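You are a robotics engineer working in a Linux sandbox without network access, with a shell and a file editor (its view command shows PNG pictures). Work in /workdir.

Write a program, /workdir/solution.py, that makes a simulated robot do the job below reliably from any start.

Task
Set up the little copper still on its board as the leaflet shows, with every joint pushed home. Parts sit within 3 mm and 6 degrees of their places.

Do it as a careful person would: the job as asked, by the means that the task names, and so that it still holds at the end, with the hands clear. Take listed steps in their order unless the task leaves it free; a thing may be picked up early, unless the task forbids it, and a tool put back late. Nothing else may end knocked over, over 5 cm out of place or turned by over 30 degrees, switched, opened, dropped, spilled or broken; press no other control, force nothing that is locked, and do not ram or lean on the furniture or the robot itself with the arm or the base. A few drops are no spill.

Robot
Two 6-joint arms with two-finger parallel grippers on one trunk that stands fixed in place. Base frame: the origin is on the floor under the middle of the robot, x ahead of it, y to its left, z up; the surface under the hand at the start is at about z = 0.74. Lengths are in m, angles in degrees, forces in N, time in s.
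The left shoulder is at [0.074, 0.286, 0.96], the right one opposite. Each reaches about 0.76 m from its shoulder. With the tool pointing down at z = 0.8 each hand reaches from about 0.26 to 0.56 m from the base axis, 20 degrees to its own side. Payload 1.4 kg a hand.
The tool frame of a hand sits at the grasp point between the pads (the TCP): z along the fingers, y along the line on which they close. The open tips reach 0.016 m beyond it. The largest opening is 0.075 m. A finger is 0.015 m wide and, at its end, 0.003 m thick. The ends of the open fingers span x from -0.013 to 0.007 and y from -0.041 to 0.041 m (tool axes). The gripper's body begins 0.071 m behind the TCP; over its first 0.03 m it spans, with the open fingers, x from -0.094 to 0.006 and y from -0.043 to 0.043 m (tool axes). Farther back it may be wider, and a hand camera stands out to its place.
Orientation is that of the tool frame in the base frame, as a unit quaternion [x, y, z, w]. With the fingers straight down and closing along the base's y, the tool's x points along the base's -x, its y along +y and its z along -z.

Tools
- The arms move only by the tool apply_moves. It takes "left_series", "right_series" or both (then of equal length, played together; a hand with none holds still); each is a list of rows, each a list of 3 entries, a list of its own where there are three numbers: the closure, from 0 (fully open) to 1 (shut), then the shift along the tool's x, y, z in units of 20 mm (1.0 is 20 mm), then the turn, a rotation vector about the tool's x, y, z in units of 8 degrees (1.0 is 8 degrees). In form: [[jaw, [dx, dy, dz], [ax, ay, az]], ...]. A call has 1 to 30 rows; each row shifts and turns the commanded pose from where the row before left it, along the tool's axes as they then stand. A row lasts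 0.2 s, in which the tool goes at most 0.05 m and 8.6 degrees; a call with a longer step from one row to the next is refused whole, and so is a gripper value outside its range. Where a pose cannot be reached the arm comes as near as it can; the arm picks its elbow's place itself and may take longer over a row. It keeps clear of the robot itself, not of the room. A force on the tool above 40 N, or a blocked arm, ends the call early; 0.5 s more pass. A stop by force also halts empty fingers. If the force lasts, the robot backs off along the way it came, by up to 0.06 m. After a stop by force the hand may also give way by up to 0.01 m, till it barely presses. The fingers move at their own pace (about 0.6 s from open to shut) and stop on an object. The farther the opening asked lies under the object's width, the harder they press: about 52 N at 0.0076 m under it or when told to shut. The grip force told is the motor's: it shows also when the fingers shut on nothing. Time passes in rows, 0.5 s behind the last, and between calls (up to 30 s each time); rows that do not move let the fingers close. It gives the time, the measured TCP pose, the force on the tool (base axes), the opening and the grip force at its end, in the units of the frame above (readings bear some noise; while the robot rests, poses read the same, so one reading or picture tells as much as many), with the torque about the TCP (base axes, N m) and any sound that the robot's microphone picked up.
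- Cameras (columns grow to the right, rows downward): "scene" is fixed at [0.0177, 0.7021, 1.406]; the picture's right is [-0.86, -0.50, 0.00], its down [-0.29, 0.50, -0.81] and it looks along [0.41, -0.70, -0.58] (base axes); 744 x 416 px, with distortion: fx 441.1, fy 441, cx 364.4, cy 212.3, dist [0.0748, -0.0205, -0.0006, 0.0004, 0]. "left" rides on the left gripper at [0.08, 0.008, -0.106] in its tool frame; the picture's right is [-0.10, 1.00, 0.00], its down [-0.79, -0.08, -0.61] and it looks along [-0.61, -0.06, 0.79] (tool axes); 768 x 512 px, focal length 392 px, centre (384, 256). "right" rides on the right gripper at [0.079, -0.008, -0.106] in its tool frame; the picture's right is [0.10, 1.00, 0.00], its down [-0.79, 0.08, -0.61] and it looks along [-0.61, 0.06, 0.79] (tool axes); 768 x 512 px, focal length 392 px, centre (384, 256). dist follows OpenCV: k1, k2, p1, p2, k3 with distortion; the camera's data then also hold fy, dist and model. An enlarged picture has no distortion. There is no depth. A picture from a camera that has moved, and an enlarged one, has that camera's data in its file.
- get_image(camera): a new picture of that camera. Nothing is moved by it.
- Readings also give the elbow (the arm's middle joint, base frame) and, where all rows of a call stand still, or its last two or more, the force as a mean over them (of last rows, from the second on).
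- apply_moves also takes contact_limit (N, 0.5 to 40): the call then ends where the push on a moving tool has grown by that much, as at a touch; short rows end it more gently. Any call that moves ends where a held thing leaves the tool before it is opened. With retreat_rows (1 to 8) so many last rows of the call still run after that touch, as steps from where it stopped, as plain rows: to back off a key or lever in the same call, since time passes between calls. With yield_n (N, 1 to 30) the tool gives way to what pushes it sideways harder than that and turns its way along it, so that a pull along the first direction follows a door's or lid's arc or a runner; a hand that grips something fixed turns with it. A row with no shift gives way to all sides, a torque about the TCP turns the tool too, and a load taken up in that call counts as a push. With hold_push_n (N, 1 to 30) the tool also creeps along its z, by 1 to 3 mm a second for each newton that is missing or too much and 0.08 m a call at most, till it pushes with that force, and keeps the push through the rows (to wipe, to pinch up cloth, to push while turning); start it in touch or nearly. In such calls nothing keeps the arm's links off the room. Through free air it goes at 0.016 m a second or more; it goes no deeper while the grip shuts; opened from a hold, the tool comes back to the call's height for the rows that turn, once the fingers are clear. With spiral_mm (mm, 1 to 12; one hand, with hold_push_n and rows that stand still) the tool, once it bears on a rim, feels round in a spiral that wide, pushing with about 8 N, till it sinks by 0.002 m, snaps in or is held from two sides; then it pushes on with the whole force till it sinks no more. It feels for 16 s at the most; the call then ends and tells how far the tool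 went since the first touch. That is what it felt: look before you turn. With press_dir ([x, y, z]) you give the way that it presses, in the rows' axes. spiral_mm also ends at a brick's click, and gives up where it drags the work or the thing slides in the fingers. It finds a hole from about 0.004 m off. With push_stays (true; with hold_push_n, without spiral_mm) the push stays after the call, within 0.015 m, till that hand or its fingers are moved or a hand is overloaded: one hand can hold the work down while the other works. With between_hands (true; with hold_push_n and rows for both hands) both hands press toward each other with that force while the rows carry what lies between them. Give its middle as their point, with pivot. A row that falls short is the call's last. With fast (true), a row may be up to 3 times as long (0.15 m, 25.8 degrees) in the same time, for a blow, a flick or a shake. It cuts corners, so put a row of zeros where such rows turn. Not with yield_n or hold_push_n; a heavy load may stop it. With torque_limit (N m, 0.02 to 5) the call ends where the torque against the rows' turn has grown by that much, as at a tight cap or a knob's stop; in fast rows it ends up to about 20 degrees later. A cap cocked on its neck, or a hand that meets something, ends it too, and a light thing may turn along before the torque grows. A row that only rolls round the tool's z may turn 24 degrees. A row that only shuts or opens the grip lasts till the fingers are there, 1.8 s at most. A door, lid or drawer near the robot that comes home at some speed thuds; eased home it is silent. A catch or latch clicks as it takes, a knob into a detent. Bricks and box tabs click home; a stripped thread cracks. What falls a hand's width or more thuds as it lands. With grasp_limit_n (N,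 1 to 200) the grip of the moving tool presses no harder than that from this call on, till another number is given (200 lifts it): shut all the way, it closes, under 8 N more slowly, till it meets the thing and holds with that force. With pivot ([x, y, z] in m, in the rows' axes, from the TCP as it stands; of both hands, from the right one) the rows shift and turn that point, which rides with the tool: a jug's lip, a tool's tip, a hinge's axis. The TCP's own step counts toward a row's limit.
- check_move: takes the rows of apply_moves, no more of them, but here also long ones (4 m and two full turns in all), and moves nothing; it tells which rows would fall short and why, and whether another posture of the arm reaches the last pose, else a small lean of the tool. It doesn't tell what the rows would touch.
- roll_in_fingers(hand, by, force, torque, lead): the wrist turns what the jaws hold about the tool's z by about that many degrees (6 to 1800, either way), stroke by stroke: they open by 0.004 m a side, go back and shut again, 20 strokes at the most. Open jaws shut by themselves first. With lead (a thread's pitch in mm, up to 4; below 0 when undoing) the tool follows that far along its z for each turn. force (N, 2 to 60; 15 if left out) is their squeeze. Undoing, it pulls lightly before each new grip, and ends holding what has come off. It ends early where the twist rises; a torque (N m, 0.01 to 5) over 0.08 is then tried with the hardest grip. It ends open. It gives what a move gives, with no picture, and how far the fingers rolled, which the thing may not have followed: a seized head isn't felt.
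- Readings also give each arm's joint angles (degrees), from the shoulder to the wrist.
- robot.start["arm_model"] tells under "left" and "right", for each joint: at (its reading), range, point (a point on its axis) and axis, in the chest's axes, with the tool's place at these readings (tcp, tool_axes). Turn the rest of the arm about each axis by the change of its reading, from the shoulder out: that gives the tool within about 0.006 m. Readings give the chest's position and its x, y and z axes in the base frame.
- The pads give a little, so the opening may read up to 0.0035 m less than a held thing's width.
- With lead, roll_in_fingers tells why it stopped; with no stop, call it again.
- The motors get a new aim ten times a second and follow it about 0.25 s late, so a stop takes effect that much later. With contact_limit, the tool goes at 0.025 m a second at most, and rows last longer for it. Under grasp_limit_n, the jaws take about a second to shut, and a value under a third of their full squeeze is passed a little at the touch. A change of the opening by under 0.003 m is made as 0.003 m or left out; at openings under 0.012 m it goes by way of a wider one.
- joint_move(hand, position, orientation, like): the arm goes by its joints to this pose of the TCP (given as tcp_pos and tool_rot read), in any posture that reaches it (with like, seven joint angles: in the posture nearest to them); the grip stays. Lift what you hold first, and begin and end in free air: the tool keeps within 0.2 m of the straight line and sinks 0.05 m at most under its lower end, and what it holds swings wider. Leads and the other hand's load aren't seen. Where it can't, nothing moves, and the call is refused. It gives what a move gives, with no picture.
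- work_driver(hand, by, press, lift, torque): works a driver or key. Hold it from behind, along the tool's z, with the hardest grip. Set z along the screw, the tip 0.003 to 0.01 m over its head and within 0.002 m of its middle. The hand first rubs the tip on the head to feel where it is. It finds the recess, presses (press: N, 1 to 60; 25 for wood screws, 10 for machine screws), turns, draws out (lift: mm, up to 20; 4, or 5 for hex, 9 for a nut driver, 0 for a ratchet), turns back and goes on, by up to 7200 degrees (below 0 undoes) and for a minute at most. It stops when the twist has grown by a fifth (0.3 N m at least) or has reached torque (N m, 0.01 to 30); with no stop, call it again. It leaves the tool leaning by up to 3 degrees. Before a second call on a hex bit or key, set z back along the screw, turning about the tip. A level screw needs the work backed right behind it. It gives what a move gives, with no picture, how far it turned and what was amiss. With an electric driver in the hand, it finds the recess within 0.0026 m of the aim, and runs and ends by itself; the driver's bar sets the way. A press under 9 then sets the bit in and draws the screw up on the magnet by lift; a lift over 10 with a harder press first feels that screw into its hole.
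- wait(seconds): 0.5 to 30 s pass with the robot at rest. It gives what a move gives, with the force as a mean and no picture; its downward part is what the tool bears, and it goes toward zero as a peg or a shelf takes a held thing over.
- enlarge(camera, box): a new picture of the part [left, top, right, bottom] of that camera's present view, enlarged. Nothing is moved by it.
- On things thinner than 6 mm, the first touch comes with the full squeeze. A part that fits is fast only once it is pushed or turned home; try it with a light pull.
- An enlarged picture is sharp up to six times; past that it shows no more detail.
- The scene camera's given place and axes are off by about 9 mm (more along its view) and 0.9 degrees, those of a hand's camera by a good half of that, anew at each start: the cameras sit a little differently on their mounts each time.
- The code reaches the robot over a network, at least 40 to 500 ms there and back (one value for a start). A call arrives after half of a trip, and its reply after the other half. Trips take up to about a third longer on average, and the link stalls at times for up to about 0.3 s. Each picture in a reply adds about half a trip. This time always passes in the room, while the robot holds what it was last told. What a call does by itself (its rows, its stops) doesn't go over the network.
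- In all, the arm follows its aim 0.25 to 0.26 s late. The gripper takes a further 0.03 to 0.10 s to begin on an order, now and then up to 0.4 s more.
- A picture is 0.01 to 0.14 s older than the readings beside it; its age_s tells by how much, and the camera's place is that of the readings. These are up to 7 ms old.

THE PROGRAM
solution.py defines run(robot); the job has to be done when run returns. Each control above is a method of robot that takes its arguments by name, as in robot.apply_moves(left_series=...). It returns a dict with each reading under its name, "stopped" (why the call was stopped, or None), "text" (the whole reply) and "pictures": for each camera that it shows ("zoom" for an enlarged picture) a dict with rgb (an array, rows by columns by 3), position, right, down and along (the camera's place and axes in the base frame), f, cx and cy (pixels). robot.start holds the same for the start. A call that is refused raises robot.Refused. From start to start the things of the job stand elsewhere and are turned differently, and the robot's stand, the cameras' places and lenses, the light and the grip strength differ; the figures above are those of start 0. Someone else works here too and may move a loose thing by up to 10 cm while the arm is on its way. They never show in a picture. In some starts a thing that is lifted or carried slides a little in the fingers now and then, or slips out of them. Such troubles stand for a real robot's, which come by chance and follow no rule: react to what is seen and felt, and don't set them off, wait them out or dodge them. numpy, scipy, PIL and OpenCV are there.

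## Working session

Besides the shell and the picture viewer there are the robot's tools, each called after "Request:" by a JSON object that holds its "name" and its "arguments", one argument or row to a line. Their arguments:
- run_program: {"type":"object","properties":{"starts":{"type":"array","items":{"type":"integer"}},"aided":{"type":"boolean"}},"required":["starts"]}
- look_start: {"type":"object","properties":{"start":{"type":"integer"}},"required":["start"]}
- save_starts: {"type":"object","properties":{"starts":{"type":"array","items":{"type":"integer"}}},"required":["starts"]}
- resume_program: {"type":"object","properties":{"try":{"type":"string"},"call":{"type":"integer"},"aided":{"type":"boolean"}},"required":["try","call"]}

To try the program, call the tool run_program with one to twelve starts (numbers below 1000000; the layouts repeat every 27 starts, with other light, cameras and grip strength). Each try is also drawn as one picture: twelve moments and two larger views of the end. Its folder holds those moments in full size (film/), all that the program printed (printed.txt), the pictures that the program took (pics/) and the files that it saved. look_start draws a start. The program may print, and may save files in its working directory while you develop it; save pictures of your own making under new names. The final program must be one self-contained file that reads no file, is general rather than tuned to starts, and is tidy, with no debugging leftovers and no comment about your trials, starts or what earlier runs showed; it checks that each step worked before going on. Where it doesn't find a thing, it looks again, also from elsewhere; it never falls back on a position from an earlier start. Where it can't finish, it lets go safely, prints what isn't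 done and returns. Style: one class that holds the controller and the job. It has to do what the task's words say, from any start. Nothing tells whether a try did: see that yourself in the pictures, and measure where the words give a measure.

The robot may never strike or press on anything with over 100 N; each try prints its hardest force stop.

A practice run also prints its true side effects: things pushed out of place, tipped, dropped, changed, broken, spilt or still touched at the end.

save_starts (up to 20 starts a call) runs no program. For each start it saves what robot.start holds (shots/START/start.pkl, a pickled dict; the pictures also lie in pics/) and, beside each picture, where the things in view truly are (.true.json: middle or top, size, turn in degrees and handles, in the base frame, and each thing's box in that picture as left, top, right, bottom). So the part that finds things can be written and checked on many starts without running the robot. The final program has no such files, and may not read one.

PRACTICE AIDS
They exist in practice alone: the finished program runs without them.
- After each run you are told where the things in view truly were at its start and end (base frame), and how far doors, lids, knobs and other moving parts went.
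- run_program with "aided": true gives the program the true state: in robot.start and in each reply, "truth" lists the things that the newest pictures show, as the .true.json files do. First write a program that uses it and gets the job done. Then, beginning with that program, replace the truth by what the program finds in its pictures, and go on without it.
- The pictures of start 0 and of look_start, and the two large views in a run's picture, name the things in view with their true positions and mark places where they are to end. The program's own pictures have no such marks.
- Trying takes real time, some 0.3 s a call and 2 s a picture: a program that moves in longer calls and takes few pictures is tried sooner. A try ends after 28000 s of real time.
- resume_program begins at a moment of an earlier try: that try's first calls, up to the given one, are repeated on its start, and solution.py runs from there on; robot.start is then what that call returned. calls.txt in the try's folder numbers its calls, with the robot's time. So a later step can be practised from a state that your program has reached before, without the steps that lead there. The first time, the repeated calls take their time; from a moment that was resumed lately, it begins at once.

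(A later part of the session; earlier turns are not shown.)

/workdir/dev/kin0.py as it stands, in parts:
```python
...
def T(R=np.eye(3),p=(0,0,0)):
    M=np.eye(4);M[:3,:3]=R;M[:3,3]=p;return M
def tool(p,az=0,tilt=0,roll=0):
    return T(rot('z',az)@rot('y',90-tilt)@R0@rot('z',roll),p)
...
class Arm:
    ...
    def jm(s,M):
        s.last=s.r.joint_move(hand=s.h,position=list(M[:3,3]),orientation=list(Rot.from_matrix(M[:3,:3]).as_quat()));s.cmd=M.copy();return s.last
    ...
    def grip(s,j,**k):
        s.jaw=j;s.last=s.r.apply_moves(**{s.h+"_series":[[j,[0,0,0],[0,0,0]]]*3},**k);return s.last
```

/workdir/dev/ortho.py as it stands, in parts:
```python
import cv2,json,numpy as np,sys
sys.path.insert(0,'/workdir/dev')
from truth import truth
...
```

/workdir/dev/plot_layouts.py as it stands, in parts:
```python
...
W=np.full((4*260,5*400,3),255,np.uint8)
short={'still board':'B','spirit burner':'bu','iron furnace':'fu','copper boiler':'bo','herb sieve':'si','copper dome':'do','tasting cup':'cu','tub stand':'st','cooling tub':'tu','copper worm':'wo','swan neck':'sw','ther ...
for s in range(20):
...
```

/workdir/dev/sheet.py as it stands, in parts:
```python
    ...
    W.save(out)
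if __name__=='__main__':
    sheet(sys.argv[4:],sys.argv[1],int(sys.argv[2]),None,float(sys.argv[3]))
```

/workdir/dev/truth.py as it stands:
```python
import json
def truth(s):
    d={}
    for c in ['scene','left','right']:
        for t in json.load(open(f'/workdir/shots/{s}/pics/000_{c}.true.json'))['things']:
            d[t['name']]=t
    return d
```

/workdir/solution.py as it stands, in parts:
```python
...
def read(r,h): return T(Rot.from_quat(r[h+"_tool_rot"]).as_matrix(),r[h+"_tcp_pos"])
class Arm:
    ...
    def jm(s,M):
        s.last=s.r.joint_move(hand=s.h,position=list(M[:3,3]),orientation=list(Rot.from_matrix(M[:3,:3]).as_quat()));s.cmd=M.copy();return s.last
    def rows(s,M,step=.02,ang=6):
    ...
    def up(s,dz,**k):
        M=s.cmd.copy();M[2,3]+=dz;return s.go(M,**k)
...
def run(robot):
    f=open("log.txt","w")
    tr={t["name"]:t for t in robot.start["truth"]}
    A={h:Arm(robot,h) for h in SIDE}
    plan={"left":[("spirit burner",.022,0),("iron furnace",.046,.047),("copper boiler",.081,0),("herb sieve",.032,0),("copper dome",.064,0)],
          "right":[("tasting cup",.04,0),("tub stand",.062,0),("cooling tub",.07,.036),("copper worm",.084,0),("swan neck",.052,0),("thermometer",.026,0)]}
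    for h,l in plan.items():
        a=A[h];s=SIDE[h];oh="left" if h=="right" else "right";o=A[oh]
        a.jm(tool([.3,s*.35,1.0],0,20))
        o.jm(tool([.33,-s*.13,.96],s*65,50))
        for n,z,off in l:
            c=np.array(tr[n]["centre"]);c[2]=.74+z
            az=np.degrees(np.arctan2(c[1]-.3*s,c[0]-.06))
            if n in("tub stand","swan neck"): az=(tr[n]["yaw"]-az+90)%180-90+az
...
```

View /workdir/pics/tmp.png

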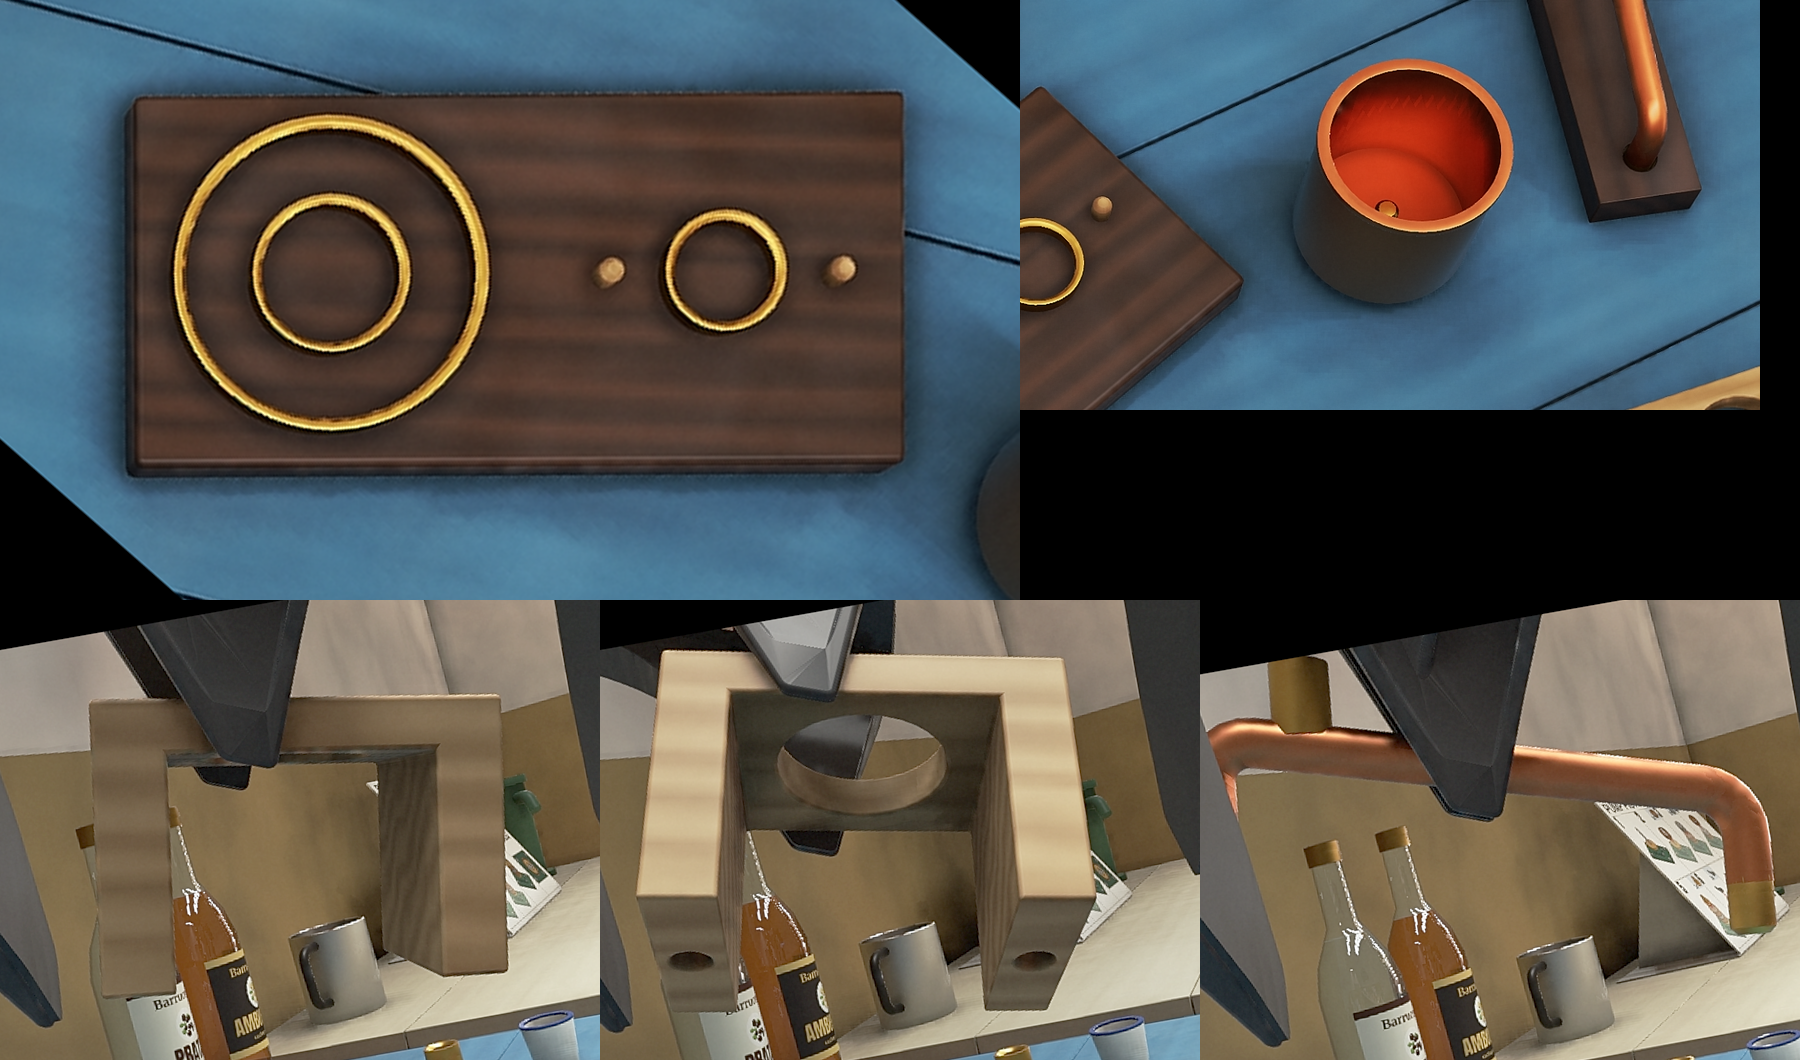

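```bash
cd /workdir; cat > src/10_head.py <<'EOF'
"""Sets up the copper still on its board, in the order of the leaflet.

The arms' readings are only roughly right, so the work is guided by sight: shape models
of the parts are fitted to the edges in the pictures, together with the cameras' poses.
One hand holds a part while the other hand's camera watches it being lined up.
"""
from functools import lru_cache
from types import SimpleNamespace as Rec

import cv2
import numpy as np
from scipy.spatial import ConvexHull
from scipy.spatial.transform import Rotation

MM = 0.001
DEG = np.pi / 180
TABLE_Z = 0.74
UP = np.array([0.0, 0.0, 1.0])
EOF
cat > src/20_shapes.py <<'EOF'

# Shapes, in mm, with the origin under the middle of the foot. A lathe is (centre, outline as
# radius and height, rounding of its edges); a box is (low corner, high corner, rounding).
SHAPES = {
    "board": [
        ("box", (-128, -62, 0), (128, 62, 18), 2.0),
        ("lathe", (-64, 0), [(52.0, 17), (52.0, 23), (49.5, 23), (48.0, 21.5), (48.0, 17)], 0.3),
        ("lathe", (-64, 0), [(26.0, 17), (26.0, 23), (24.0, 23), (23.0, 22.0), (23.0, 17)], 0.3),
        ("lathe", (68, 0), [(20.0, 17), (20.0, 23), (18.0, 23), (17.0, 22.0), (17.0, 17)], 0.3),
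        ("lathe", (30, 0), [(0, 17), (4.5, 17), (4.5, 26), (2.5, 28), (0, 28)], 0.3),
        ("lathe", (106, 0), [(0, 17), (4.5, 17), (4.5, 26), (2.5, 28), (0, 28)], 0.3)],
    "burner": [
        ("lathe", (0, 0), [(0, 0), (21, 0), (22, 1), (22, 18), (17, 22), (7, 23), (7, 29), (3, 29), (3, 35), (0, 35)], 0.3)],
    "cup": [
        ("lathe", (0, 0), [(0, 0), (15, 0), (16, 1), (16, 10), (19.6, 39.5), (20, 40), (20, 42), (16.5, 42), (16.5, 40), (13, 4), (0, 4)], 0.3)],
    "furnace": [
        ("lathe", (0, 0), [(44, 0), (46, 0), (47, 1), (47, 47), (51, 47), (51, 52), (45.5, 52), (44, 50.5)], 0.5)],
    "stand": [
        ("box", (-46, -29, 54), (46, 29, 64), 0.7),
        ("box", (-46, -29, 0), (-30, 29, 54), 0.7),
        ("box", (30, -29, 0), (46, 29, 54), 0.7),
        ("hole", (0, 0), [(20.5, 54), (22, 54), (22, 64), (20.5, 64)], 0.2)],
    "boiler": [
        ("lathe", (0, 0), [(0, 0), (41.5, 0), (43.2, 1.7), (43.2, 8), (49, 8), (49, 11), (52.5, 20), (55, 30), (54, 39), (49, 48), (39, 57), (28, 63), (28, 76), (26.0, 76), (25, 75), (25, 64), (21, 64), (21, 60), (48, 40), (40, 4), (0, 4)], 0.4)],
    "tub": [
        ("lathe", (0, 0), [(0, 0), (18.5, 0), (20, 1.5), (20, 7), (37, 7), (37, 73), (39, 73), (39, 77), (34, 77), (34, 11), (0, 11)], 0.4)],
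    "sieve": [
        ("lathe", (0, 0), [(0, 0), (23, 0), (24, 1), (24, 4), (4, 4), (4, 18), (7, 18), (7, 32), (0, 32)], 0.4)],
    "worm": [
        ("lathe", (0, 0), [(0, 0), (17.5, 0), (17.5, 12), (0, 12)], 0.4),
        ("coil", (0, 0), [(13.5, 16), (21.2, 16), (21.2, 65), (13.5, 65)], 3.5),
        ("lathe", (0, 0), [(0, 68), (10.5, 68), (10.5, 82), (8, 82), (6.5, 80.5), (6.5, 72), (0, 72)], 0.4)],
    "dome": [
        ("lathe", (0, 0), [(21, 0), (23.5, 0), (24.7, 1.2), (24.7, 8), (30, 8), (30, 11), (27, 11), (30, 18), (31, 25), (29.5, 32), (24, 40), (16, 46), (10.5, 49), (10.5, 61), (8, 61), (6.5, 59.5), (6.5, 49), (0, 49), (0, 45), (21, 30)], 0.4)],
    "neck": [
        ("lathe", (-66, 0), [(0, 21), (5, 21), (6, 22), (6, 33), (0, 33)], 0.3),
        ("lathe", (66, 0), [(0, 0), (5, 0), (6, 1), (6, 12), (0, 12)], 0.3),
        ("tube", [(-66, 33), (-66, 43), (-64.5, 49), (-60, 53), (-53, 53.5), (56, 36), (62, 33), (65.3, 28), (66, 22), (66, 12)], 6.0),
        ("lathe", (-48, 0), [(0, 54), (7, 54), (7, 73), (5, 73), (3.8, 71.8), (3.8, 60), (0, 60)], 0.3)],
    "thermometer": [
        ("lathe", (0, 0), [(0, 0), (2.7, 0), (3.5, 0.8), (3.5, 14), (15, 14), (15, 24), (0, 24)], 0.4)],
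    "pipe holder": [
        ("box", (-84, -22, 0), (84, 22, 18), 0.7),
        ("box", (-84, -22, 18), (-48, 22, 39), 0.7)],
    "block": [
        ("box", (-18, -18, 0), (18, 18, 18), 0.7),
        ("hole", (0, 0), [(4.5, 4), (6, 4), (6, 18), (4.5, 18)], 0.2)],
}
EOF
cat > src/30_geom.py <<'EOF'


# ---------------------------------------------------------------- poses

def norm(v):
    return np.linalg.norm(v, axis=-1)


def unit(v):
    return v / (np.linalg.norm(v, axis=-1, keepdims=True) + 1e-12)


def dot(a, b):
    return np.einsum("...i,...i->...", a, b)


def turn(vector):
    return Rotation.from_rotvec(vector).as_matrix()


def rotvec(matrix):
    return Rotation.from_matrix(matrix).as_rotvec()


def rot(axis, angle):
    """Rotation matrices about axis 0, 1 or 2, for one angle or an array of them."""
    angle = np.asarray(angle, float)
    out = np.zeros(angle.shape + (3, 3))
    a, b = (axis + 1) % 3, (axis + 2) % 3
    out[..., axis, axis] = 1
    out[..., a, a] = out[..., b, b] = np.cos(angle)
    out[..., b, a] = np.sin(angle)
    out[..., a, b] = -np.sin(angle)
    return out


def pose(rotation=np.eye(3), position=(0.0, 0.0, 0.0)):
    rotation, position = np.asarray(rotation, float), np.asarray(position, float)
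    out = np.zeros(np.broadcast_shapes(rotation.shape[:-2], position.shape[:-1]) + (4, 4))
    out[..., :3, :3], out[..., :3, 3], out[..., 3, 3] = rotation, position, 1
    return out


def inverse(frame):
    back = np.swapaxes(frame[..., :3, :3], -1, -2)
    return pose(back, -np.einsum("...ij,...j->...i", back, frame[..., :3, 3]))


def apply(frame, points):
    return points @ np.swapaxes(frame[..., :3, :3], -1, -2) + frame[..., None, :3, 3]


def shifted(frame, offset):
    return pose(frame[..., :3, :3], frame[..., :3, 3] + offset)


def nudged(frame, step):
    """The frame shifted and turned about its own origin, along the base's axes."""
    return pose(turn(step[3:]) @ frame[:3, :3], frame[:3, 3] + step[:3])


def difference(frame, other):
    """The step by which nudged() takes other to frame."""
    return np.r_[frame[:3, 3] - other[:3, 3], rotvec(frame[:3, :3] @ other[:3, :3].T)]


def swing(a, b):
    """The smallest rotation that takes direction a to direction b."""
    axis = np.cross(a, b)
    return turn(unit(axis if norm(axis) > 1e-9 else np.roll(a, 1)) * np.arctan2(norm(axis), a @ b))


def standing(x, y, yaw=0.0, height=0.0):
    return pose(rot(2, yaw), (x, y, TABLE_Z + height))


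def yaw_of(frame):
    return np.arctan2(frame[..., 1, 0], frame[..., 0, 0])


def lean_of(frame):
    return np.arccos(np.clip(frame[..., 2, 2], -1, 1))


def wrap(angle):
    return (angle + np.pi) % (2 * np.pi) - np.pi


# ---------------------------------------------------------------- shapes

def lathe_edges(centre, outline, rounding, kind, spacing):
    """Edge samples of a turned piece: its circular edges, and circles that carry its contour."""
    creases, contours = [], []
    corner = np.array(outline, float)
    side = np.roll(corner, -1, 0) - corner
    normal = unit(np.c_[side[:, 1], -side[:, 0]])
    for i, (r, z) in enumerate(corner):
        if kind == "hole" and r > corner[:, 0].min() + 0.5:
            continue
        before, after = normal[i - 1], normal[i]
        if r > 0:
            bend = np.arctan2(before[0] * after[1] - before[1] * after[0], before @ after)
            radius = rounding if bend > 0 else 0.0
            middle = (r, z) - radius * (before + after) / (1 + before @ after)
            phi = np.linspace(0, 2 * np.pi, max(12, int(2 * np.pi * r / spacing)), endpoint=False)
            out = np.c_[np.cos(phi), np.sin(phi), 0 * phi]
            lift = lambda v: v[0] * out + v[1] * UP
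            inner = 0.0 if kind == "coil" else np.clip(abs(bend) / DEG / 60 - 0.4, 0, 1) * (1.0 if bend > 0 else 0.5)
            creases.append(np.c_[lift(middle) + (*centre, 0), np.cross(UP, out), lift(before), lift(after),
                                 np.tile([radius, 2 * np.pi * r / len(phi), inner, bend > 0], (len(phi), 1))])
        if after[0] > 0.05 and kind != "hole":
            count = max(1, int(norm(side[i]) / spacing + 0.5))
            for k in range(count):
                r_k, z_k = corner[i] + side[i] * (k + 0.5) / count
                contours.append([*centre, z_k, *UP, r_k, *after, norm(side[i]) / count])
    return creases, contours


def hull_edges(hull, rounding, spacing):
    creases = []
    for i, (face, others) in enumerate(zip(hull.simplices, hull.neighbors)):
        for k, j in enumerate(others):
            before, after = hull.equations[i, :3], hull.equations[j, :3]
            if j > i and before @ after < 0.9999:
                a, b = hull.points[np.delete(face, k)]
                count = max(1, int(norm(b - a) / spacing))
                along = a + np.outer((np.arange(count) + 0.5) / count, b - a)
                inner = 0.5 * (before @ after < 0.8) / (1 + rounding)
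                creases.append(np.c_[along - rounding * (before + after) / (1 + before @ after), np.tile(
                    [*unit(b - a), *before, *after, rounding, norm(b - a) / count, inner, 1], (count, 1))])
    return creases


@lru_cache(None)
def lathe_field(outline):
    """Signed distance to a turned piece, over radius and height, in cells of 0.25 mm."""
    corner = np.array(outline, float)
    low = corner[:, 1].min() - 4
    mask = np.zeros((int(4 * (corner[:, 1].max() + 4 - low)), int(4 * (corner[:, 0].max() + 4))), np.uint8)
    cv2.fillPoly(mask, [np.int32(np.round((corner - (0, low)) * 64))], 1, shift=4)
    field = [cv2.distanceTransform(m, cv2.DIST_L2, cv2.DIST_MASK_PRECISE) for m in (1 - mask, mask)]
    return low, (field[0] - field[1] + mask) / 4


def piece_distance(piece, p):
    if piece[0] == "hull":
        return (p @ piece[1][:, :3].T + piece[1][:, 3]).max(-1)
    if piece[0] == "tube":
        line = np.array([(x, 0, z) for x, z in piece[1]])
        best = np.inf
        for a, b in zip(line, line[1:]):
            along = np.clip((p - a) @ (b - a) / ((b - a) @ (b - a)), 0, 1)
            best = np.minimum(best, norm(p - a - along[..., None] * (b - a)))
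        return best - piece[2]
    r = np.hypot(p[..., 0] - piece[1][0], p[..., 1] - piece[1][1])
    if piece[0] == "hole":
        return np.maximum(r - piece[2][0][0], piece[2][0][1] - 1 - p[..., 2])
    low, field = lathe_field(tuple(piece[2]))
    row, column = (p[..., 2] - low) * 4, r * 4
    row_in, column_in = np.clip(row, 0, field.shape[0] - 1), np.minimum(column, field.shape[1] - 1)
    return field[(row_in + 0.5).astype(int), (column_in + 0.5).astype(int)] + np.hypot(row - row_in, column - column_in) / 4


def distance(shape, points):
    """Signed distance (m) of points, given in the shape's own frame, from its surface."""
    best = np.inf
    for piece in shape.pieces:
        d = piece_distance(piece, points / MM)
        best = np.maximum(best, -d) if piece[0] == "hole" else np.minimum(best, d)
    return best * MM


def build_shape(spec):
    pieces, found = [], []
    for piece in spec:
        kind, contours, corners = piece[0], [], None
        if kind == "box":
            corners = [(x, y, z) for x, y, z in np.stack(np.meshgrid(*zip(piece[1], piece[2])), -1).reshape(-1, 3)]
        if kind in ("box", "hull"):
            hull = ConvexHull(np.array(corners or piece[1], float))
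            creases = hull_edges(hull, piece[-1], max(2.5, np.ptp(hull.points, axis=0).max() / 60))
            piece = ("hull", np.unique(hull.equations.round(6), axis=0))
        elif kind == "tube":
            line, creases = np.array([(x, 0, z) for x, z in piece[1]]), []
            for a, b in zip(line, line[1:]):
                count = max(1, int(norm(b - a) / 2.5))
                contours += [[*(a + (b - a) * (k + 0.5) / count), *unit(b - a), piece[2], 1, 0, norm(b - a) / count]
                             for k in range(count)]
        else:
            widest = max(r for r, _ in piece[2])
            creases, contours = lathe_edges(*piece[1:], kind, float(np.clip(widest / 12, 1.5, 4)))
        pieces.append(piece)
        found.append((np.vstack(creases or [np.zeros((0, 16))]), np.reshape(contours, (-1, 10)), 0.15 if kind == "coil" else 1.0))
    creases, contours = [], []
    for i, (crease, contour, trust) in enumerate(found):
        edge = crease[:, :3] + crease[:, 12:13] * unit(crease[:, 6:9] + crease[:, 9:12])
        bare = np.ones(len(crease), bool)
        for j, other in enumerate(pieces):
            if j != i and other[0] != "hole" and pieces[i][0] != "hole":
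                bare &= piece_distance(other, edge) > 0.4
        creases.append(np.c_[crease[bare], np.full(bare.sum(), trust)])
        contours.append(np.c_[contour, np.full(len(contour), trust)])
    creases, contours = np.vstack(creases), np.vstack(contours)
    creases[:, [0, 1, 2, 12, 13]] *= MM
    contours[:, [0, 1, 2, 6, 9]] *= MM
    skin = creases[:, :3] + creases[:, 12:13] * unit(creases[:, 6:9] + creases[:, 9:12])
    phi = np.linspace(0, 2 * np.pi, 16, endpoint=False)[:, None, None]
    across = unit(np.cross(contours[:, 3:6], (0, 1, 0)))
    hoops = contours[:, :3] + contours[:, 6:7] * (np.cos(phi) * across + np.sin(phi) * (0, 1, 0))
    skin = np.vstack([skin, hoops.reshape(-1, 3)])
    low, high = skin.min(0), skin.max(0)
    coarse = skin[np.unique(np.round(skin / (7 * MM)), axis=0, return_index=True)[1]]
    return Rec(pieces=pieces, creases=creases, contours=contours, skin=skin, coarse=coarse, low=low, high=high,
               middle=(low + high) / 2, radius=norm(skin - (low + high) / 2).max())


@lru_cache(None)
def shape_of(name):
    return build_shape(SHAPES[name])


def outline_of(shape, eye):
    """The edges that a shape offers to an eye in its own frame, hidden ones included.

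    Gives points, normals across the edge, lengths as seen (0 for no edge), trust, and which are contours.
    """
    c = shape.creases
    ray = unit(eye - c[:, :3])
    across = np.cross(c[:, 3:6], ray)
    seen = norm(across) * c[:, 13]
    outward = unit(c[:, 6:9] + c[:, 9:12])
    across = unit(across) * np.sign(dot(across, outward) + 1e-12)[:, None]
    front1, front2 = dot(c[:, 6:9], ray), dot(c[:, 9:12], ray)
    rim = ((front1 > 0) != (front2 > 0)) & (c[:, 15] > 0)
    trust = np.where(rim, 1.0, c[:, 14] * ((front1 > 0) & (front2 > 0))) * c[:, 16]
    points = [c[:, :3] + c[:, 12:13] * np.where(rim[:, None], across, outward)]
    normals, lengths, trusts, rims = [across], [seen * (trust > 0)], [trust], [rim]
    c = shape.contours
    axis, to_eye = c[:, 3:6], eye - c[:, :3]
    height = dot(to_eye, axis)
    flat = to_eye - height[:, None] * axis
    cos = (c[:, 6] - c[:, 8] / c[:, 7] * height) / (norm(flat) + 1e-12)
    for sign in (1, -1):
        out = cos[:, None] * unit(flat) + sign * np.sqrt(np.clip(1 - cos ** 2, 0, 1))[:, None] * np.cross(axis, unit(flat))
        points.append(c[:, :3] + c[:, 6:7] * out)
        normals.append(c[:, 7:8] * out + c[:, 8:9] * axis)
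        slope = c[:, 7:8] * axis - c[:, 8:9] * out
        lengths.append(c[:, 9] * (abs(cos) < 1) * np.maximum(norm(np.cross(slope, unit(to_eye))), 0.3))
        trusts.append(c[:, 10])
        rims.append(np.ones(len(c), bool))
    return np.vstack(points), np.vstack(normals), np.concatenate(lengths), np.concatenate(trusts), np.concatenate(rims)


def blocked(shape, frame, points, eye, margin):
    """Which of the lines of sight from the points to the eye run through the shape."""
    back = inverse(frame)
    points, eye = apply(back, points), apply(back, eye[None])[0]
    ray, reach = unit(eye - points), norm(eye - points)
    ray = np.where(abs(ray) < 1e-9, 1e-9, ray)
    pad = max(margin, 0) + MM
    ends = np.stack([(shape.low - pad - points) / ray, (shape.high + pad - points) / ray])
    at, stop = np.maximum(ends.min(0).max(1), MM), np.minimum(ends.max(0).min(1), reach)
    hit = np.zeros(len(points), bool)
    todo = np.flatnonzero(at < stop)
    while len(todo):
        steps = at[todo, None] + np.arange(6) * 1.2 * MM
        d = distance(shape, points[todo, None] + steps[..., None] * ray[todo, None]) - margin
        hit[todo] = d.min(1) < 0
        at[todo] = steps[:, -1] + np.maximum(d[:, -1] * 0.7, 1.2 * MM)
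        todo = todo[~hit[todo] & (at[todo] < stop[todo])]
    return hit
EOF
cat > src/40_vision.py <<'EOF'


# ---------------------------------------------------------------- pictures

def body(frame, shift=None, lean=None, height=None, yaw=None):
    """A pose that a fit may change, with how far it is likely off; it is fixed if nothing is given."""
    spread = None if shift is None else np.array([shift, shift, height or shift, lean, lean, yaw or lean])
    return Rec(pose=frame.copy(), mean=frame.copy(), spread=spread, cov=None)


def camera_pose(picture):
    axes = np.column_stack([picture["right"], picture["down"], picture["along"]])
    return pose(Rotation.from_matrix(axes).as_matrix(), picture["position"])


def make_view(picture, camera, hidden=None):
    """A picture made ready for fitting; camera is the body that holds its pose."""
    rgb, f, cx, cy = np.asarray(picture["rgb"]), picture["f"], picture["cx"] - 0.5, picture["cy"] - 0.5
    if picture.get("dist") is not None:
        lens = np.array([[f, 0, cx], [0, picture.get("fy", f), cy], [0, 0, 1]])
        plain = np.array([[f, 0, cx], [0, f, cy], [0, 0, 1]])
        maps = cv2.initUndistortRectifyMap(lens, np.asarray(picture["dist"], float), None, plain, rgb.shape[1::-1], cv2.CV_32F)
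        rgb = cv2.remap(rgb, *maps, cv2.INTER_CUBIC, borderMode=cv2.BORDER_REPLICATE)
    image = cv2.GaussianBlur(rgb.astype(np.float32), (0, 0), 0.7)
    red, green, blue = cv2.split(cv2.GaussianBlur(image, (0, 0), 0.6))
    bluish = np.minimum((blue - red) / (blue + red + 30), 1.6 * (green - red) / (green + red + 30))
    table = bluish > 0.15
    usual, bright = (np.median(bluish[table]), np.median(blue[table])) if table.mean() > 0.02 else (0.3, 130.0)
    table = np.clip((bluish / usual - 0.25) / 0.3, 0, 1) * np.clip((blue / bright - 0.25) / 0.15, 0, 1)
    return Rec(rgb=rgb, image=image, table=table.astype(np.float32), f=f, centre=np.array([cx, cy]), camera=camera,
               size=np.array(rgb.shape[1::-1]), hidden=hidden, grain=None)


def project(view, points):
    local = apply(inverse(view.camera.pose), points)
    return view.centre + view.f * local[..., :2] / np.maximum(local[..., 2:], 1e-4), local[..., 2]


def sight(view, pixels):
    """Directions, in the base frame, of the lines of sight through pixels."""
    rays = np.c_[(np.reshape(pixels, (-1, 2)) - view.centre) / view.f, np.ones(np.size(pixels) // 2)]
    return unit(rays @ view.camera.pose[:3, :3].T)


def on_level(view, pixels, height):
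    rays, eye = sight(view, pixels), view.camera.pose[:3, 3]
    return eye + rays * ((height - eye[2]) / np.minimum(rays[:, 2], -1e-3))[:, None]


def in_picture(view, pixels, depth, border=3):
    inside = (depth > 0.02) & (pixels >= border).all(-1) & (pixels < view.size - border - 1).all(-1)
    if view.hidden is not None:
        at = np.clip(pixels, 0, view.size - 1).astype(int)
        inside &= view.hidden[at[..., 1], at[..., 0]] == 0
    return inside


def visible_edges(view, name, frame, others=()):
    """The model edges of a thing that the view shows; others are (shape, pose, margin) that may hide them."""
    shape, eye = shape_of(name), view.camera.pose[:3, 3]
    points, normals, lengths, trust, rim = outline_of(shape, apply(inverse(frame), eye[None])[0])
    world = apply(frame, points)
    keep = np.flatnonzero((lengths > 0) & in_picture(view, *project(view, world)))
    start = world[keep] + 0.3 * MM * rim[keep, None] * (normals[keep] @ frame[:3, :3].T)
    for other, place, margin in [(shape, frame, -0.25 * MM), *others]:
        middle = apply(place, other.middle[None])[0]
        if len(keep) and (norm(np.cross(middle - eye, unit(start - eye))) < other.radius + margin).any():
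            free = ~blocked(other, place, start, eye, margin)
            keep, start = keep[free], start[free]
    return Rec(name=name, index=keep, points=points[keep], normals=normals[keep], lengths=lengths[keep],
               trust=trust[keep], rim=rim[keep])


def edges_in_view(view, edges, frame):
    """Pixels, normals in the picture and lengths in pixels of model edges."""
    world = apply(frame, edges.points)
    pixels, depth = project(view, world)
    normal = unit((edges.normals @ frame[:3, :3].T @ view.camera.pose[:3, :3])[:, :2])
    return pixels, normal, edges.lengths * view.f / np.maximum(depth, 0.02)


def pick(image, pixels):
    flat = pixels.reshape(len(pixels), -1, 2).astype(np.float32)
    out = cv2.remap(image, flat, None, cv2.INTER_LINEAR, borderMode=cv2.BORDER_REPLICATE)
    return out.reshape(pixels.shape[:-1] + image.shape[2:])


def find_edges(view, pixels, normal, rim, reach):
    """Looks across each model edge for the picture's edge: its offset in pixels and how clear it is."""
    half = int(np.ceil(2.5 * reach)) + 3
    across = np.arange(-half, half + 1.0)
    tangent = normal[:, ::-1] * (1, -1)
    grid = (pixels[:, None, None] + across[:, None, None] * normal[:, None, None]
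            + np.array([-2.0, 0.0, 2.0])[:, None] * tangent[:, None, None])
    strip = pick(view.image, grid)
    line = strip.mean(2)
    step = norm(line[:, 2:] - line[:, :-2])
    askew = norm(strip[:, 1:-1, 2] - strip[:, 1:-1, 0]) / 2
    floor = 4 + 0.045 * norm(line[:, 1:-1])
    clear = np.clip(step ** 2 - 3 * askew ** 2, 0, None) / (step ** 2 + floor ** 2)
    table = pick(view.table, grid[:, :, 1])
    inner, outer = table[:, :-4], table[:, 4:]
    clear = clear[:, 1:-1] * np.where(rim[:, None], (1 - 0.85 * inner) * (1 + 0.7 * np.clip(outer - inner, 0, 1)), 1 - 0.7 * inner * outer)
    left, middle, right = step[:, :-2], step[:, 1:-1], step[:, 2:]
    offset = across[2:-2] + np.clip(0.5 * (left - right) / np.minimum(left - 2 * middle + right, -1e-6), -0.5, 0.5)
    merit = clear * ((middle >= left) & (middle > right)) * np.exp(-0.5 * (offset / reach) ** 2)
    best = (merit * (middle / (middle.max(1, keepdims=True) + 1e-6)) ** 0.3).argmax(1)
    rows = np.arange(len(best))
    return offset[rows, best], np.minimum(clear[rows, best], 1.3) * (merit[rows, best] > 0)


def grain_of(view, blur):
    """The direction of the picture's edges at doubled angle, and its table share, both blurred."""
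    if view.grain is None:
        gx, gy = (cv2.Sobel(view.image, cv2.CV_32F, *order) / 4 for order in ((1, 0), (0, 1)))
        xx, yy, xy = dot(gx, gx), dot(gy, gy), dot(gx, gy)
        scale = xx + yy + (6 + 0.06 * norm(view.image)) ** 2
        view.grain = {0: np.dstack([(xx - yy) / scale, 2 * xy / scale, view.table]).astype(np.float32)}
    if blur not in view.grain:
        view.grain[blur] = cv2.GaussianBlur(view.grain[0], (0, 0), blur)
        view.grain[blur][..., :2] *= max(1.0, blur / 1.3)
    return view.grain[blur]


def match_scores(view, pixels, normal, weight, rim, shifts, blur):
    """How well model edges lie on the picture's edges, for each shift of them."""
    grain = grain_of(view, blur)
    at = pixels[None] + shifts[:, None]
    here = pick(grain, at)
    score = here[..., 0] * (normal[:, 0] ** 2 - normal[:, 1] ** 2) + here[..., 1] * 2 * normal[:, 0] * normal[:, 1]
    aside = (1.5 + blur) * normal[rim]
    if rim.any():
        inner, outer = (pick(grain, at[:, rim] + sign * aside)[..., 2] for sign in (-1, 1))
        score[:, rim] += 0.5 * outer * (1 - inner) - 0.5 * inner
    inside = (at >= 0).all(-1) & (at < view.size).all(-1)
    return (score * inside) @ weight / (weight.sum() + 1e-9)


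def best_shift(view, pixels, normal, weight, rim, reach, blur=1):
    """The shift within reach (pixels) that lays model edges best on the picture's, and its score."""
    every = max(1, len(pixels) // 350)
    edges = [a[::every] for a in (pixels, normal, weight, rim)]
    best, score = np.zeros(2), 0.0
    for blur in sorted({blur, min(blur, 2), 1}, reverse=True):
        span = np.arange(-int(reach / blur + 1), int(reach / blur + 1) + 1) * float(blur)
        shifts = np.stack(np.meshgrid(span, span), -1).reshape(-1, 2)
        shifts = shifts[norm(shifts) <= reach + blur]
        scores = np.concatenate([match_scores(view, *edges, best + shifts[i:i + 2000], blur) for i in range(0, len(shifts), 2000)])
        k = (scores - 0.03 * (norm(shifts) / (reach + blur)) ** 2).argmax()
        best, score, reach = best + shifts[k], scores[k], 1.5 * blur
    return best, score


def edge_rows(view, edges, frame, reach):
    """One equation for each edge found: its slope in the base frame, its offset and its weight."""
    pixels, normal, length = edges_in_view(view, edges, frame)
    offset, clear = find_edges(view, pixels, normal, edges.rim, reach)
    world = apply(frame, edges.points)
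    depth = np.maximum(project(view, world)[1], 0.02)
    slope = np.c_[normal * view.f, -dot(normal, pixels - view.centre)] / depth[:, None] @ view.camera.pose[:3, :3].T
    noise = np.hypot(0.35, 0.12 * MM * view.f / depth)
    share = np.minimum(length / 6, 1) * edges.trust
    return Rec(world=world, slope=slope, offset=offset, noise=noise, share=share, clear=clear,
               weight=share * clear / noise ** 2 / 6)


def fit(views, things, obstacles=lambda view: (), reaches=(4, 3, 2, 1.5, 1.2, 1.0), only=None):
    """Moves the free bodies of views and things till the model edges lie on the pictures' edges.

    things maps names to bodies. Gives, for each view's number and name, the length (pixels)
    of edge that should show and the share of it that was found in its place.
    """
    free = [b for b in {id(b): b for b in [v.camera for v in views] + list(things.values())}.values() if b.spread is not None]
    slot = {id(b): 6 * i for i, b in enumerate(free)}
    shown, support = {}, {}
    for count, reach in enumerate(reaches):
        rows = []
        for k, view in enumerate(views):
            if count in (0, len(reaches) // 2):
                extra = list(obstacles(view))
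                for name in things:
                    if only is None or only(view, name):
                        others = [(shape_of(n), b.pose, 0.2 * MM) for n, b in things.items() if n != name]
                        shown[k, name] = visible_edges(view, name, things[name].pose, others + extra)
            for name, thing in things.items():
                if (k, name) in shown and len(shown[k, name].index) > 3:
                    row = edge_rows(view, shown[k, name], thing.pose, reach)
                    row.key, row.jacobian = (k, name), np.zeros((len(row.offset), 6 * len(free)))
                    for b, sign in ((thing, 1), (view.camera, -1)):
                        if id(b) in slot:
                            row.jacobian[:, slot[id(b)]:slot[id(b)] + 6] += sign * np.c_[
                                row.slope, np.cross(row.world - b.pose[:3, 3], row.slope)]
                    rows.append(row)
        prior = np.concatenate([b.spread for b in free] + [[]]) ** -2.0
        pull = np.concatenate([difference(b.mean, b.pose) for b in free] + [[]])
        step = np.zeros(6 * len(free))
        for _ in range(3):
            matrix, vector = np.diag(prior), prior * pull
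            for row in rows:
                miss = (row.offset - row.jacobian @ step) / np.maximum(0.6 * reach, 1.3 * row.noise)
                weight = row.weight / (1 + miss ** 2) ** 2
                matrix = matrix + row.jacobian.T @ (row.jacobian * weight[:, None])
                vector = vector + row.jacobian.T @ (weight * row.offset)
            step = np.linalg.solve(matrix, vector)
        for b in free:
            b.pose = nudged(b.pose, step[slot[id(b)]:slot[id(b)] + 6])
    cov = np.linalg.inv(matrix)
    for b in free:
        b.cov = cov[slot[id(b)]:slot[id(b)] + 6, slot[id(b)]:slot[id(b)] + 6]
    for row in rows:
        hit = (abs(row.offset - row.jacobian @ step) < 0.4 + 1.5 * row.noise) * np.minimum(row.clear * 2, 1)
        support[row.key] = (6 * row.share.sum(), row.share @ hit / row.share.sum())
    return Rec(support=support, cov=cov, slot=slot)
EOF
cat > dev/build.py <<'EOF'
import glob,sys,re
def source(debug=True,extra=None,upto='99'):
    out=''
    for f in sorted(glob.glob('/workdir/src/*.py')):
        if f.split('/')[-1][:2]<=upto: out+=open(f).read()
    if not debug:
        out=re.sub(r'(?ms)^[ ]*#DBG<\n.*?#DBG>\n','',out)
        out=''.join(l for l in out.splitlines(True) if not l.rstrip().endswith('#DBG'))
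    if extra: out+='\n'+open(extra).read()
    return out
def load(upto='99',extra=None):
    import importlib.util
    import os
    p=f'/tmp/sol_{os.getpid()}.py';open(p,'w').write(source(True,extra,upto))
    sp=importlib.util.spec_from_file_location('sol',p);m=importlib.util.module_from_spec(sp);sp.loader.exec_module(m);return m
if __name__=='__main__':
    a=sys.argv[1:]
    open('/workdir/solution.py','w').write(source('final' not in a,next((x for x in a if x.endswith('.py')),None)))
EOF
cat > dev/common.py <<'EOF'
import sys,json,glob,time,pickle; sys.path.insert(0,'/workdir/dev')
import numpy as np,cv2
import build
from truth import truth
S=build.load()
np.set_printoptions(precision=2,suppress=True,linewidth=170)
NAMES={'still board':'board','spirit burner':'burner','iron furnace':'furnace','copper boiler':'boiler','herb sieve':'sieve','copper dome':'dome','tasting cup':'cup','tub stand':'stand','cooling tub':'tub','copper worm':'worm','swan neck':'neck','thermometer':'thermometer','pipe holder':'pipe holder','thermometer holder':'block','leaflet':'leaflet'}
def pic(f):
    d=json.load(open(f[:-4]+'.json'));d['rgb']=cv2.imread(f)[...,::-1].copy();return d
def true_poses(s):
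    out={}
    for n,t in truth(s).items():
        if n in NAMES and NAMES[n] in S.SHAPES:
            a=np.radians(t['yaw']);M=S.standing(*t['centre'][:2],a,t['foot_top_z'][0]-.74)
            if n=='swan neck': M=M@S.pose(position=(-.0005,0,0))
            out[NAMES[n]]=M
    return out
def draw(view,things,obst=(),scale=1,crop=None,gamma=1):
    im=cv2.resize(view.rgb[...,::-1],None,fx=scale,fy=scale,interpolation=cv2.INTER_CUBIC).copy()
    if gamma!=1: im=(255*(im/255.)**gamma).astype(np.uint8)
    for n,b in things.items():
        e=S.visible_edges(view,n,b.pose,[(S.shape_of(m),c.pose,2e-4) for m,c in things.items() if m!=n]+list(obst))
        if len(e.index)==0: continue
        px,nm,l=S.edges_in_view(view,e,b.pose)
        for p,r in zip((px+.5)*scale-.5,e.rim):
            cv2.circle(im,tuple(np.round(p*16).astype(int)),14,(0,255,0) if r else (255,0,255),-1,cv2.LINE_AA,4)
    return im
def tile(ims,cols,out):
    w=max(i.shape[1] for i in ims);h=max(i.shape[0] for i in ims)
    W=np.zeros((h*((len(ims)+cols-1)//cols),w*cols,3),np.uint8)
    for k,i in enumerate(ims): W[k//cols*h:k//cols*h+i.shape[0],k%cols*w:k%cols*w+i.shape[1]]=i
    cv2.imwrite(out,W)
def aim_camera(view,things,reach,blur):
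    E=[S.visible_edges(view,n,b.pose) for n,b in things.items()]
    P=[S.edges_in_view(view,e,things[e.name].pose)+(e.trust,e.rim) for e in E if len(e.index)]
    px,nm,l,tr,rim=[np.concatenate(a) for a in zip(*P)]
    sh,sc=S.best_shift(view,px,nm,l*tr,rim,reach,blur)
    c=px.mean(0);view.camera.pose[:3,:3]=S.swing(S.sight(view,c+sh)[0],S.sight(view,c)[0])@view.camera.pose[:3,:3]
    return sh,sc
EOF
cat > dev/t_scene.py <<'EOF'
from common import *
def scene_set(s):
    fs=sorted(glob.glob(f'/workdir/runs/005_start{s}/pics/*zoom.png'))
    p=pic(glob.glob(f'/workdir/runs/005_start{s}/pics/003_scene.png')[0])
    cam=S.body(S.camera_pose(p),.015,.02)
    v0=S.make_view(p,cam);views=[S.make_view(pic(f),cam) for f in fs]
    things={n:S.body(M) for n,M in true_poses(s).items()}
    print(aim_camera(v0,things,15,2))
    S.fit([v0],things)
    for n,b in things.items():
        things[n]=S.body(b.pose,.0004,1e-5,1e-5 if n!='neck' else 5e-4,.006)
    S.fit(views,things,reaches=(6,5,4,3,2,2))
    r=S.fit(views,things,reaches=(2,2,1.5,1.5))
    return v0,views,things,r
if __name__=='__main__':
    s=int(sys.argv[1]);t=time.time()
    v0,views,things,r=scene_set(s);print(time.time()-t,S.difference(v0.camera.pose,v0.camera.mean)*1000)
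    for n,b in things.items(): print(n,S.difference(b.pose,b.mean)*1000,np.array([v[1] for k,v in r.support.items() if k[1]==n]))
    tile([draw(v,things,scale=1.2)[:,197:696] for v in views[:12]],4,'/workdir/pics/tmp.png')
EOF
python3 dev/t_scene.py 16
```

```text
(array([ 5., -3.]), np.float64(0.841180768182408))
1.676013708114624 [ -8.19  -1.44   2.77   9.76 -14.66   9.47]
board [ 0.18 -0.7  -0.    0.   -0.   -5.41] [0.59 0.73 0.58 0.37]
burner [ 0.16 -0.08  0.   -0.   -0.    0.  ] [0.87 0.96]
furnace [-0.61  0.92  0.   -0.    0.    0.01] [0.74 0.43 0.75]
boiler [ 0.28  0.53 -0.   -0.   -0.    0.  ] [0.26 0.45 0.38]
sieve [ 0.07  0.8  -0.   -0.   -0.    0.  ] [0.65]
dome [ 0.44 -0.05 -0.   -0.   -0.   -0.  ] [0.4  0.38 0.33 0.36]
cup [-0.25  0.11 -0.   -0.   -0.    0.  ] [0.62 0.89 0.64 0.58]
stand [ 0.06  0.01 -0.   -0.   -0.   -6.32] [0.96 0.95 0.94]
tub [-0.1  -0.62  0.    0.    0.   -0.01] [0.12 0.81 0.42 0.53]
worm [-0.19 -0.58  0.    0.   -0.    0.  ] [0.63 0.63 0.59 0.7 ]
neck [-0.3  -0.29  0.31  0.    0.    7.66] [0.52 0.5  0.53]
thermometer [ 0.27  0.38 -0.    0.    0.   -0.  ] [0.53 0.51 0.43 0.54 0.54]
block [-0.07 -0.79  0.    0.   -0.    1.98] [0.89 0.87 0.92]
pipe holder [ 0.07  0.35 -0.   -0.   -0.    5.89] [0.21 0.98 0.94 0.93]
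```

View /workdir/pics/tmp.png

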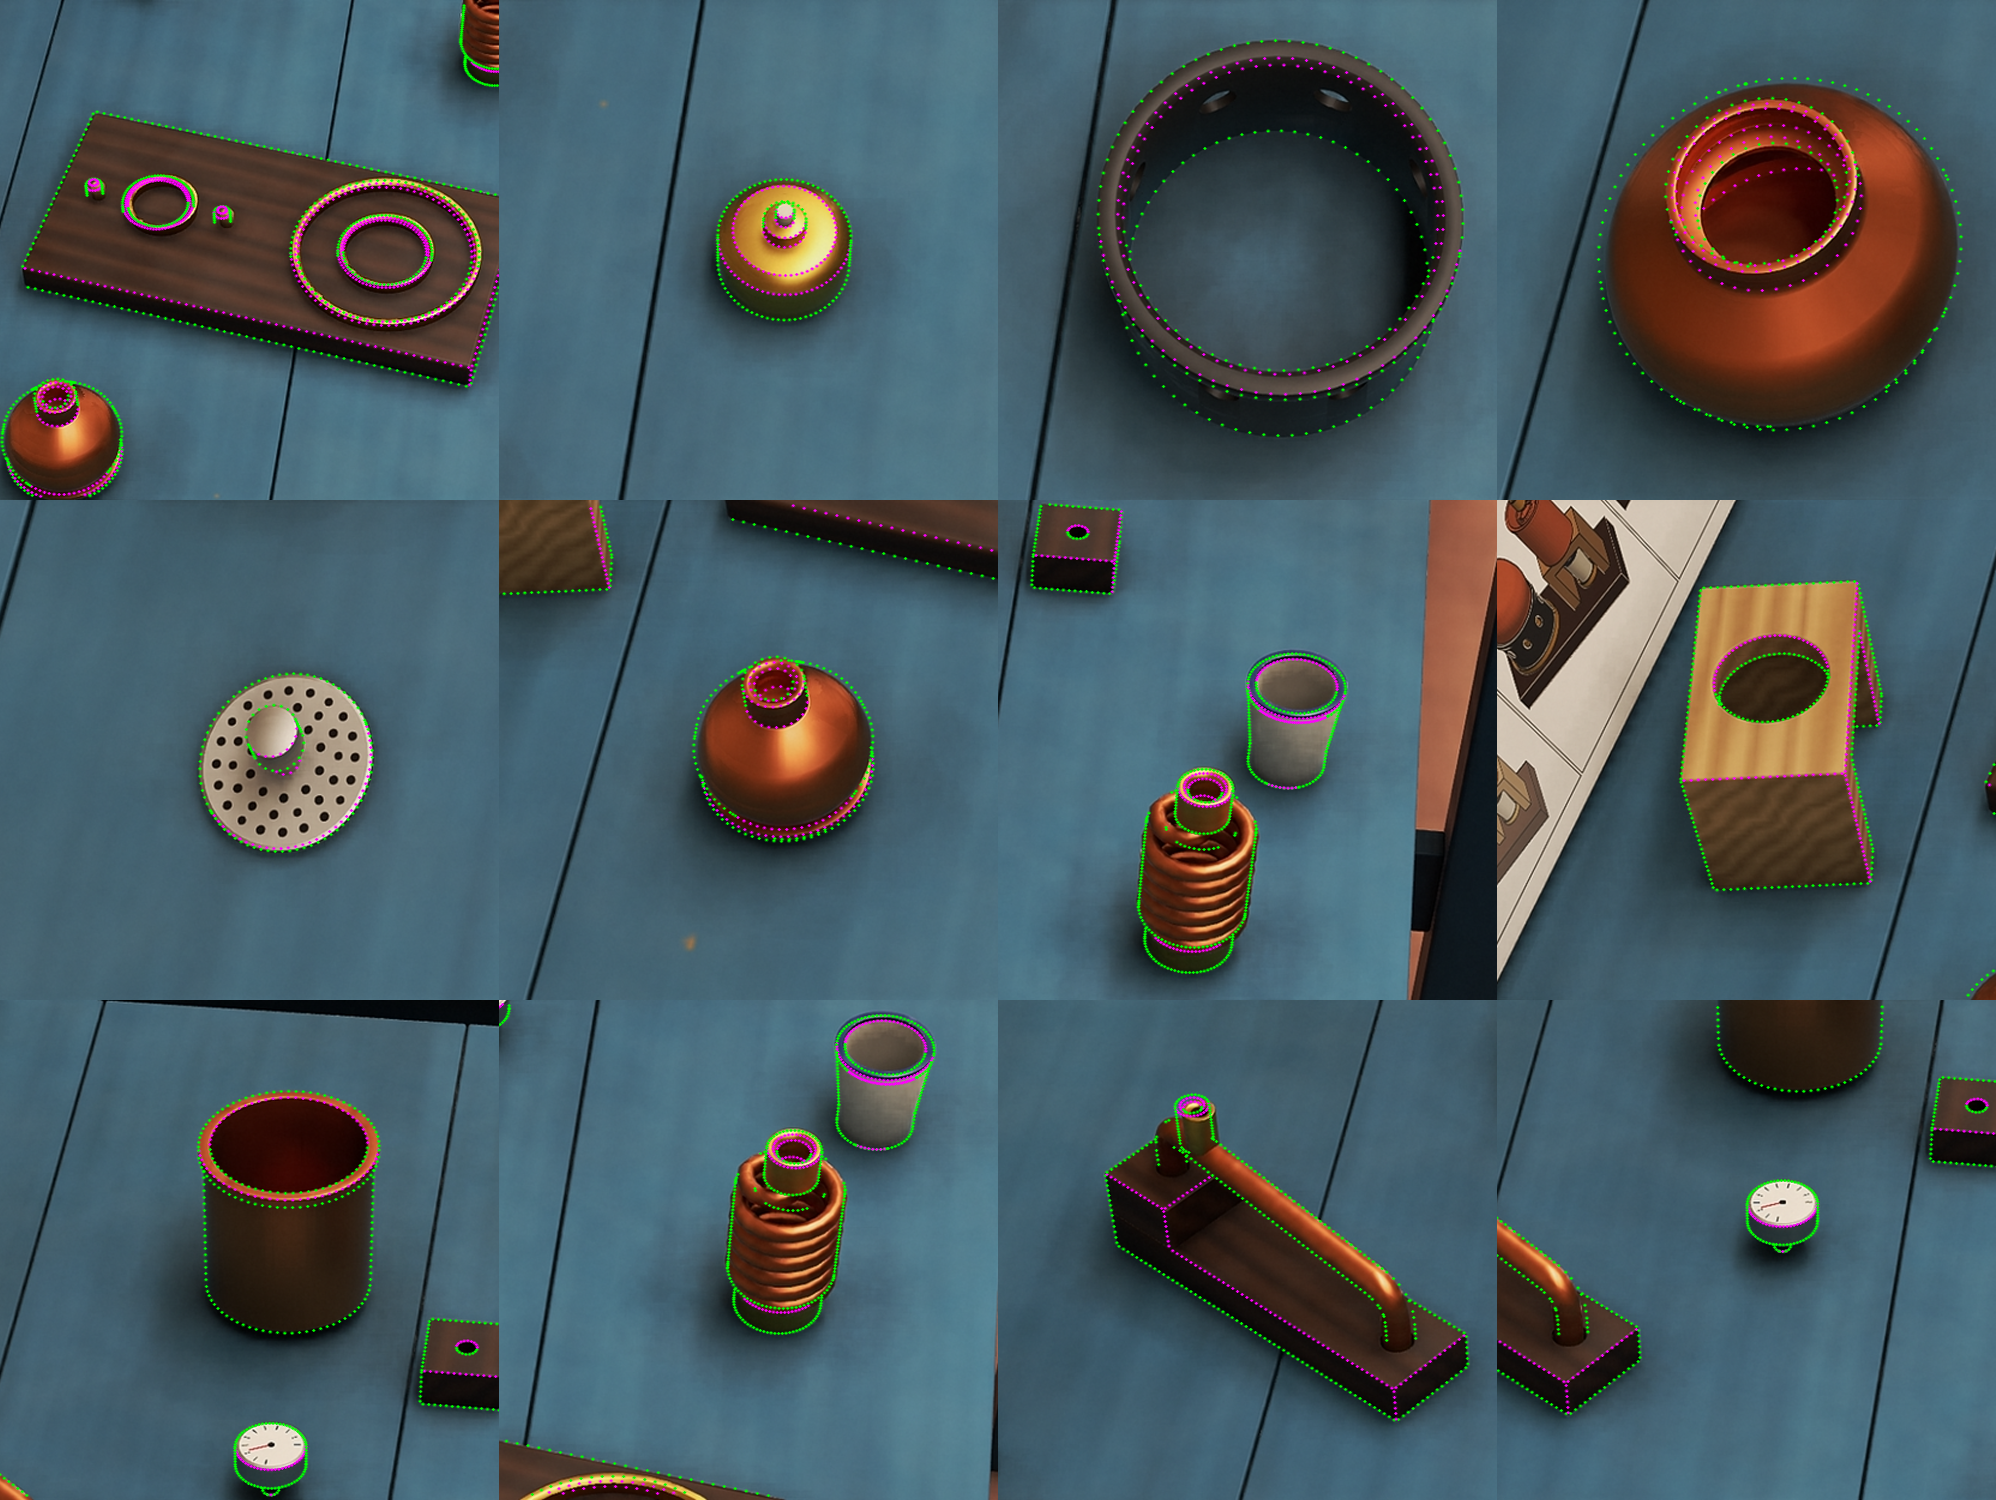

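```bash
cd /workdir; cat > dev/show_hand.py <<'EOF'
def run(robot):
    f=open("log.txt","w")
    L,R=Arm(robot,"left"),Arm(robot,"right")
    R.jm(tool([.37,-.22,1.03],90,53))
    for az,tilt in ((0,0),(-90,0),(90,0)):
        M=tool([.37 if az==0 else .35,.13,.96],az,tilt);M[:3,3]+=M[:3,0]*(.02 if az==0 else .04)
        M=M if az else T(M[:3,:3],M[:3,3])
        try: L.jm(M)
        except robot.Refused as e: print(az,e,file=f);continue
        for j in (0,1):
            r=L.grip(j);r=robot.wait(seconds=1);print(az,j,r["left_tcp_pos"],r["left_tool_rot"],file=f)
            robot.enlarge(camera="right",box=[384-180,256-150,384+180,256+130])
    f.close()
EOF
cat dev/kin0.py dev/show_hand.py > solution.py
```

```text
(no output)
```

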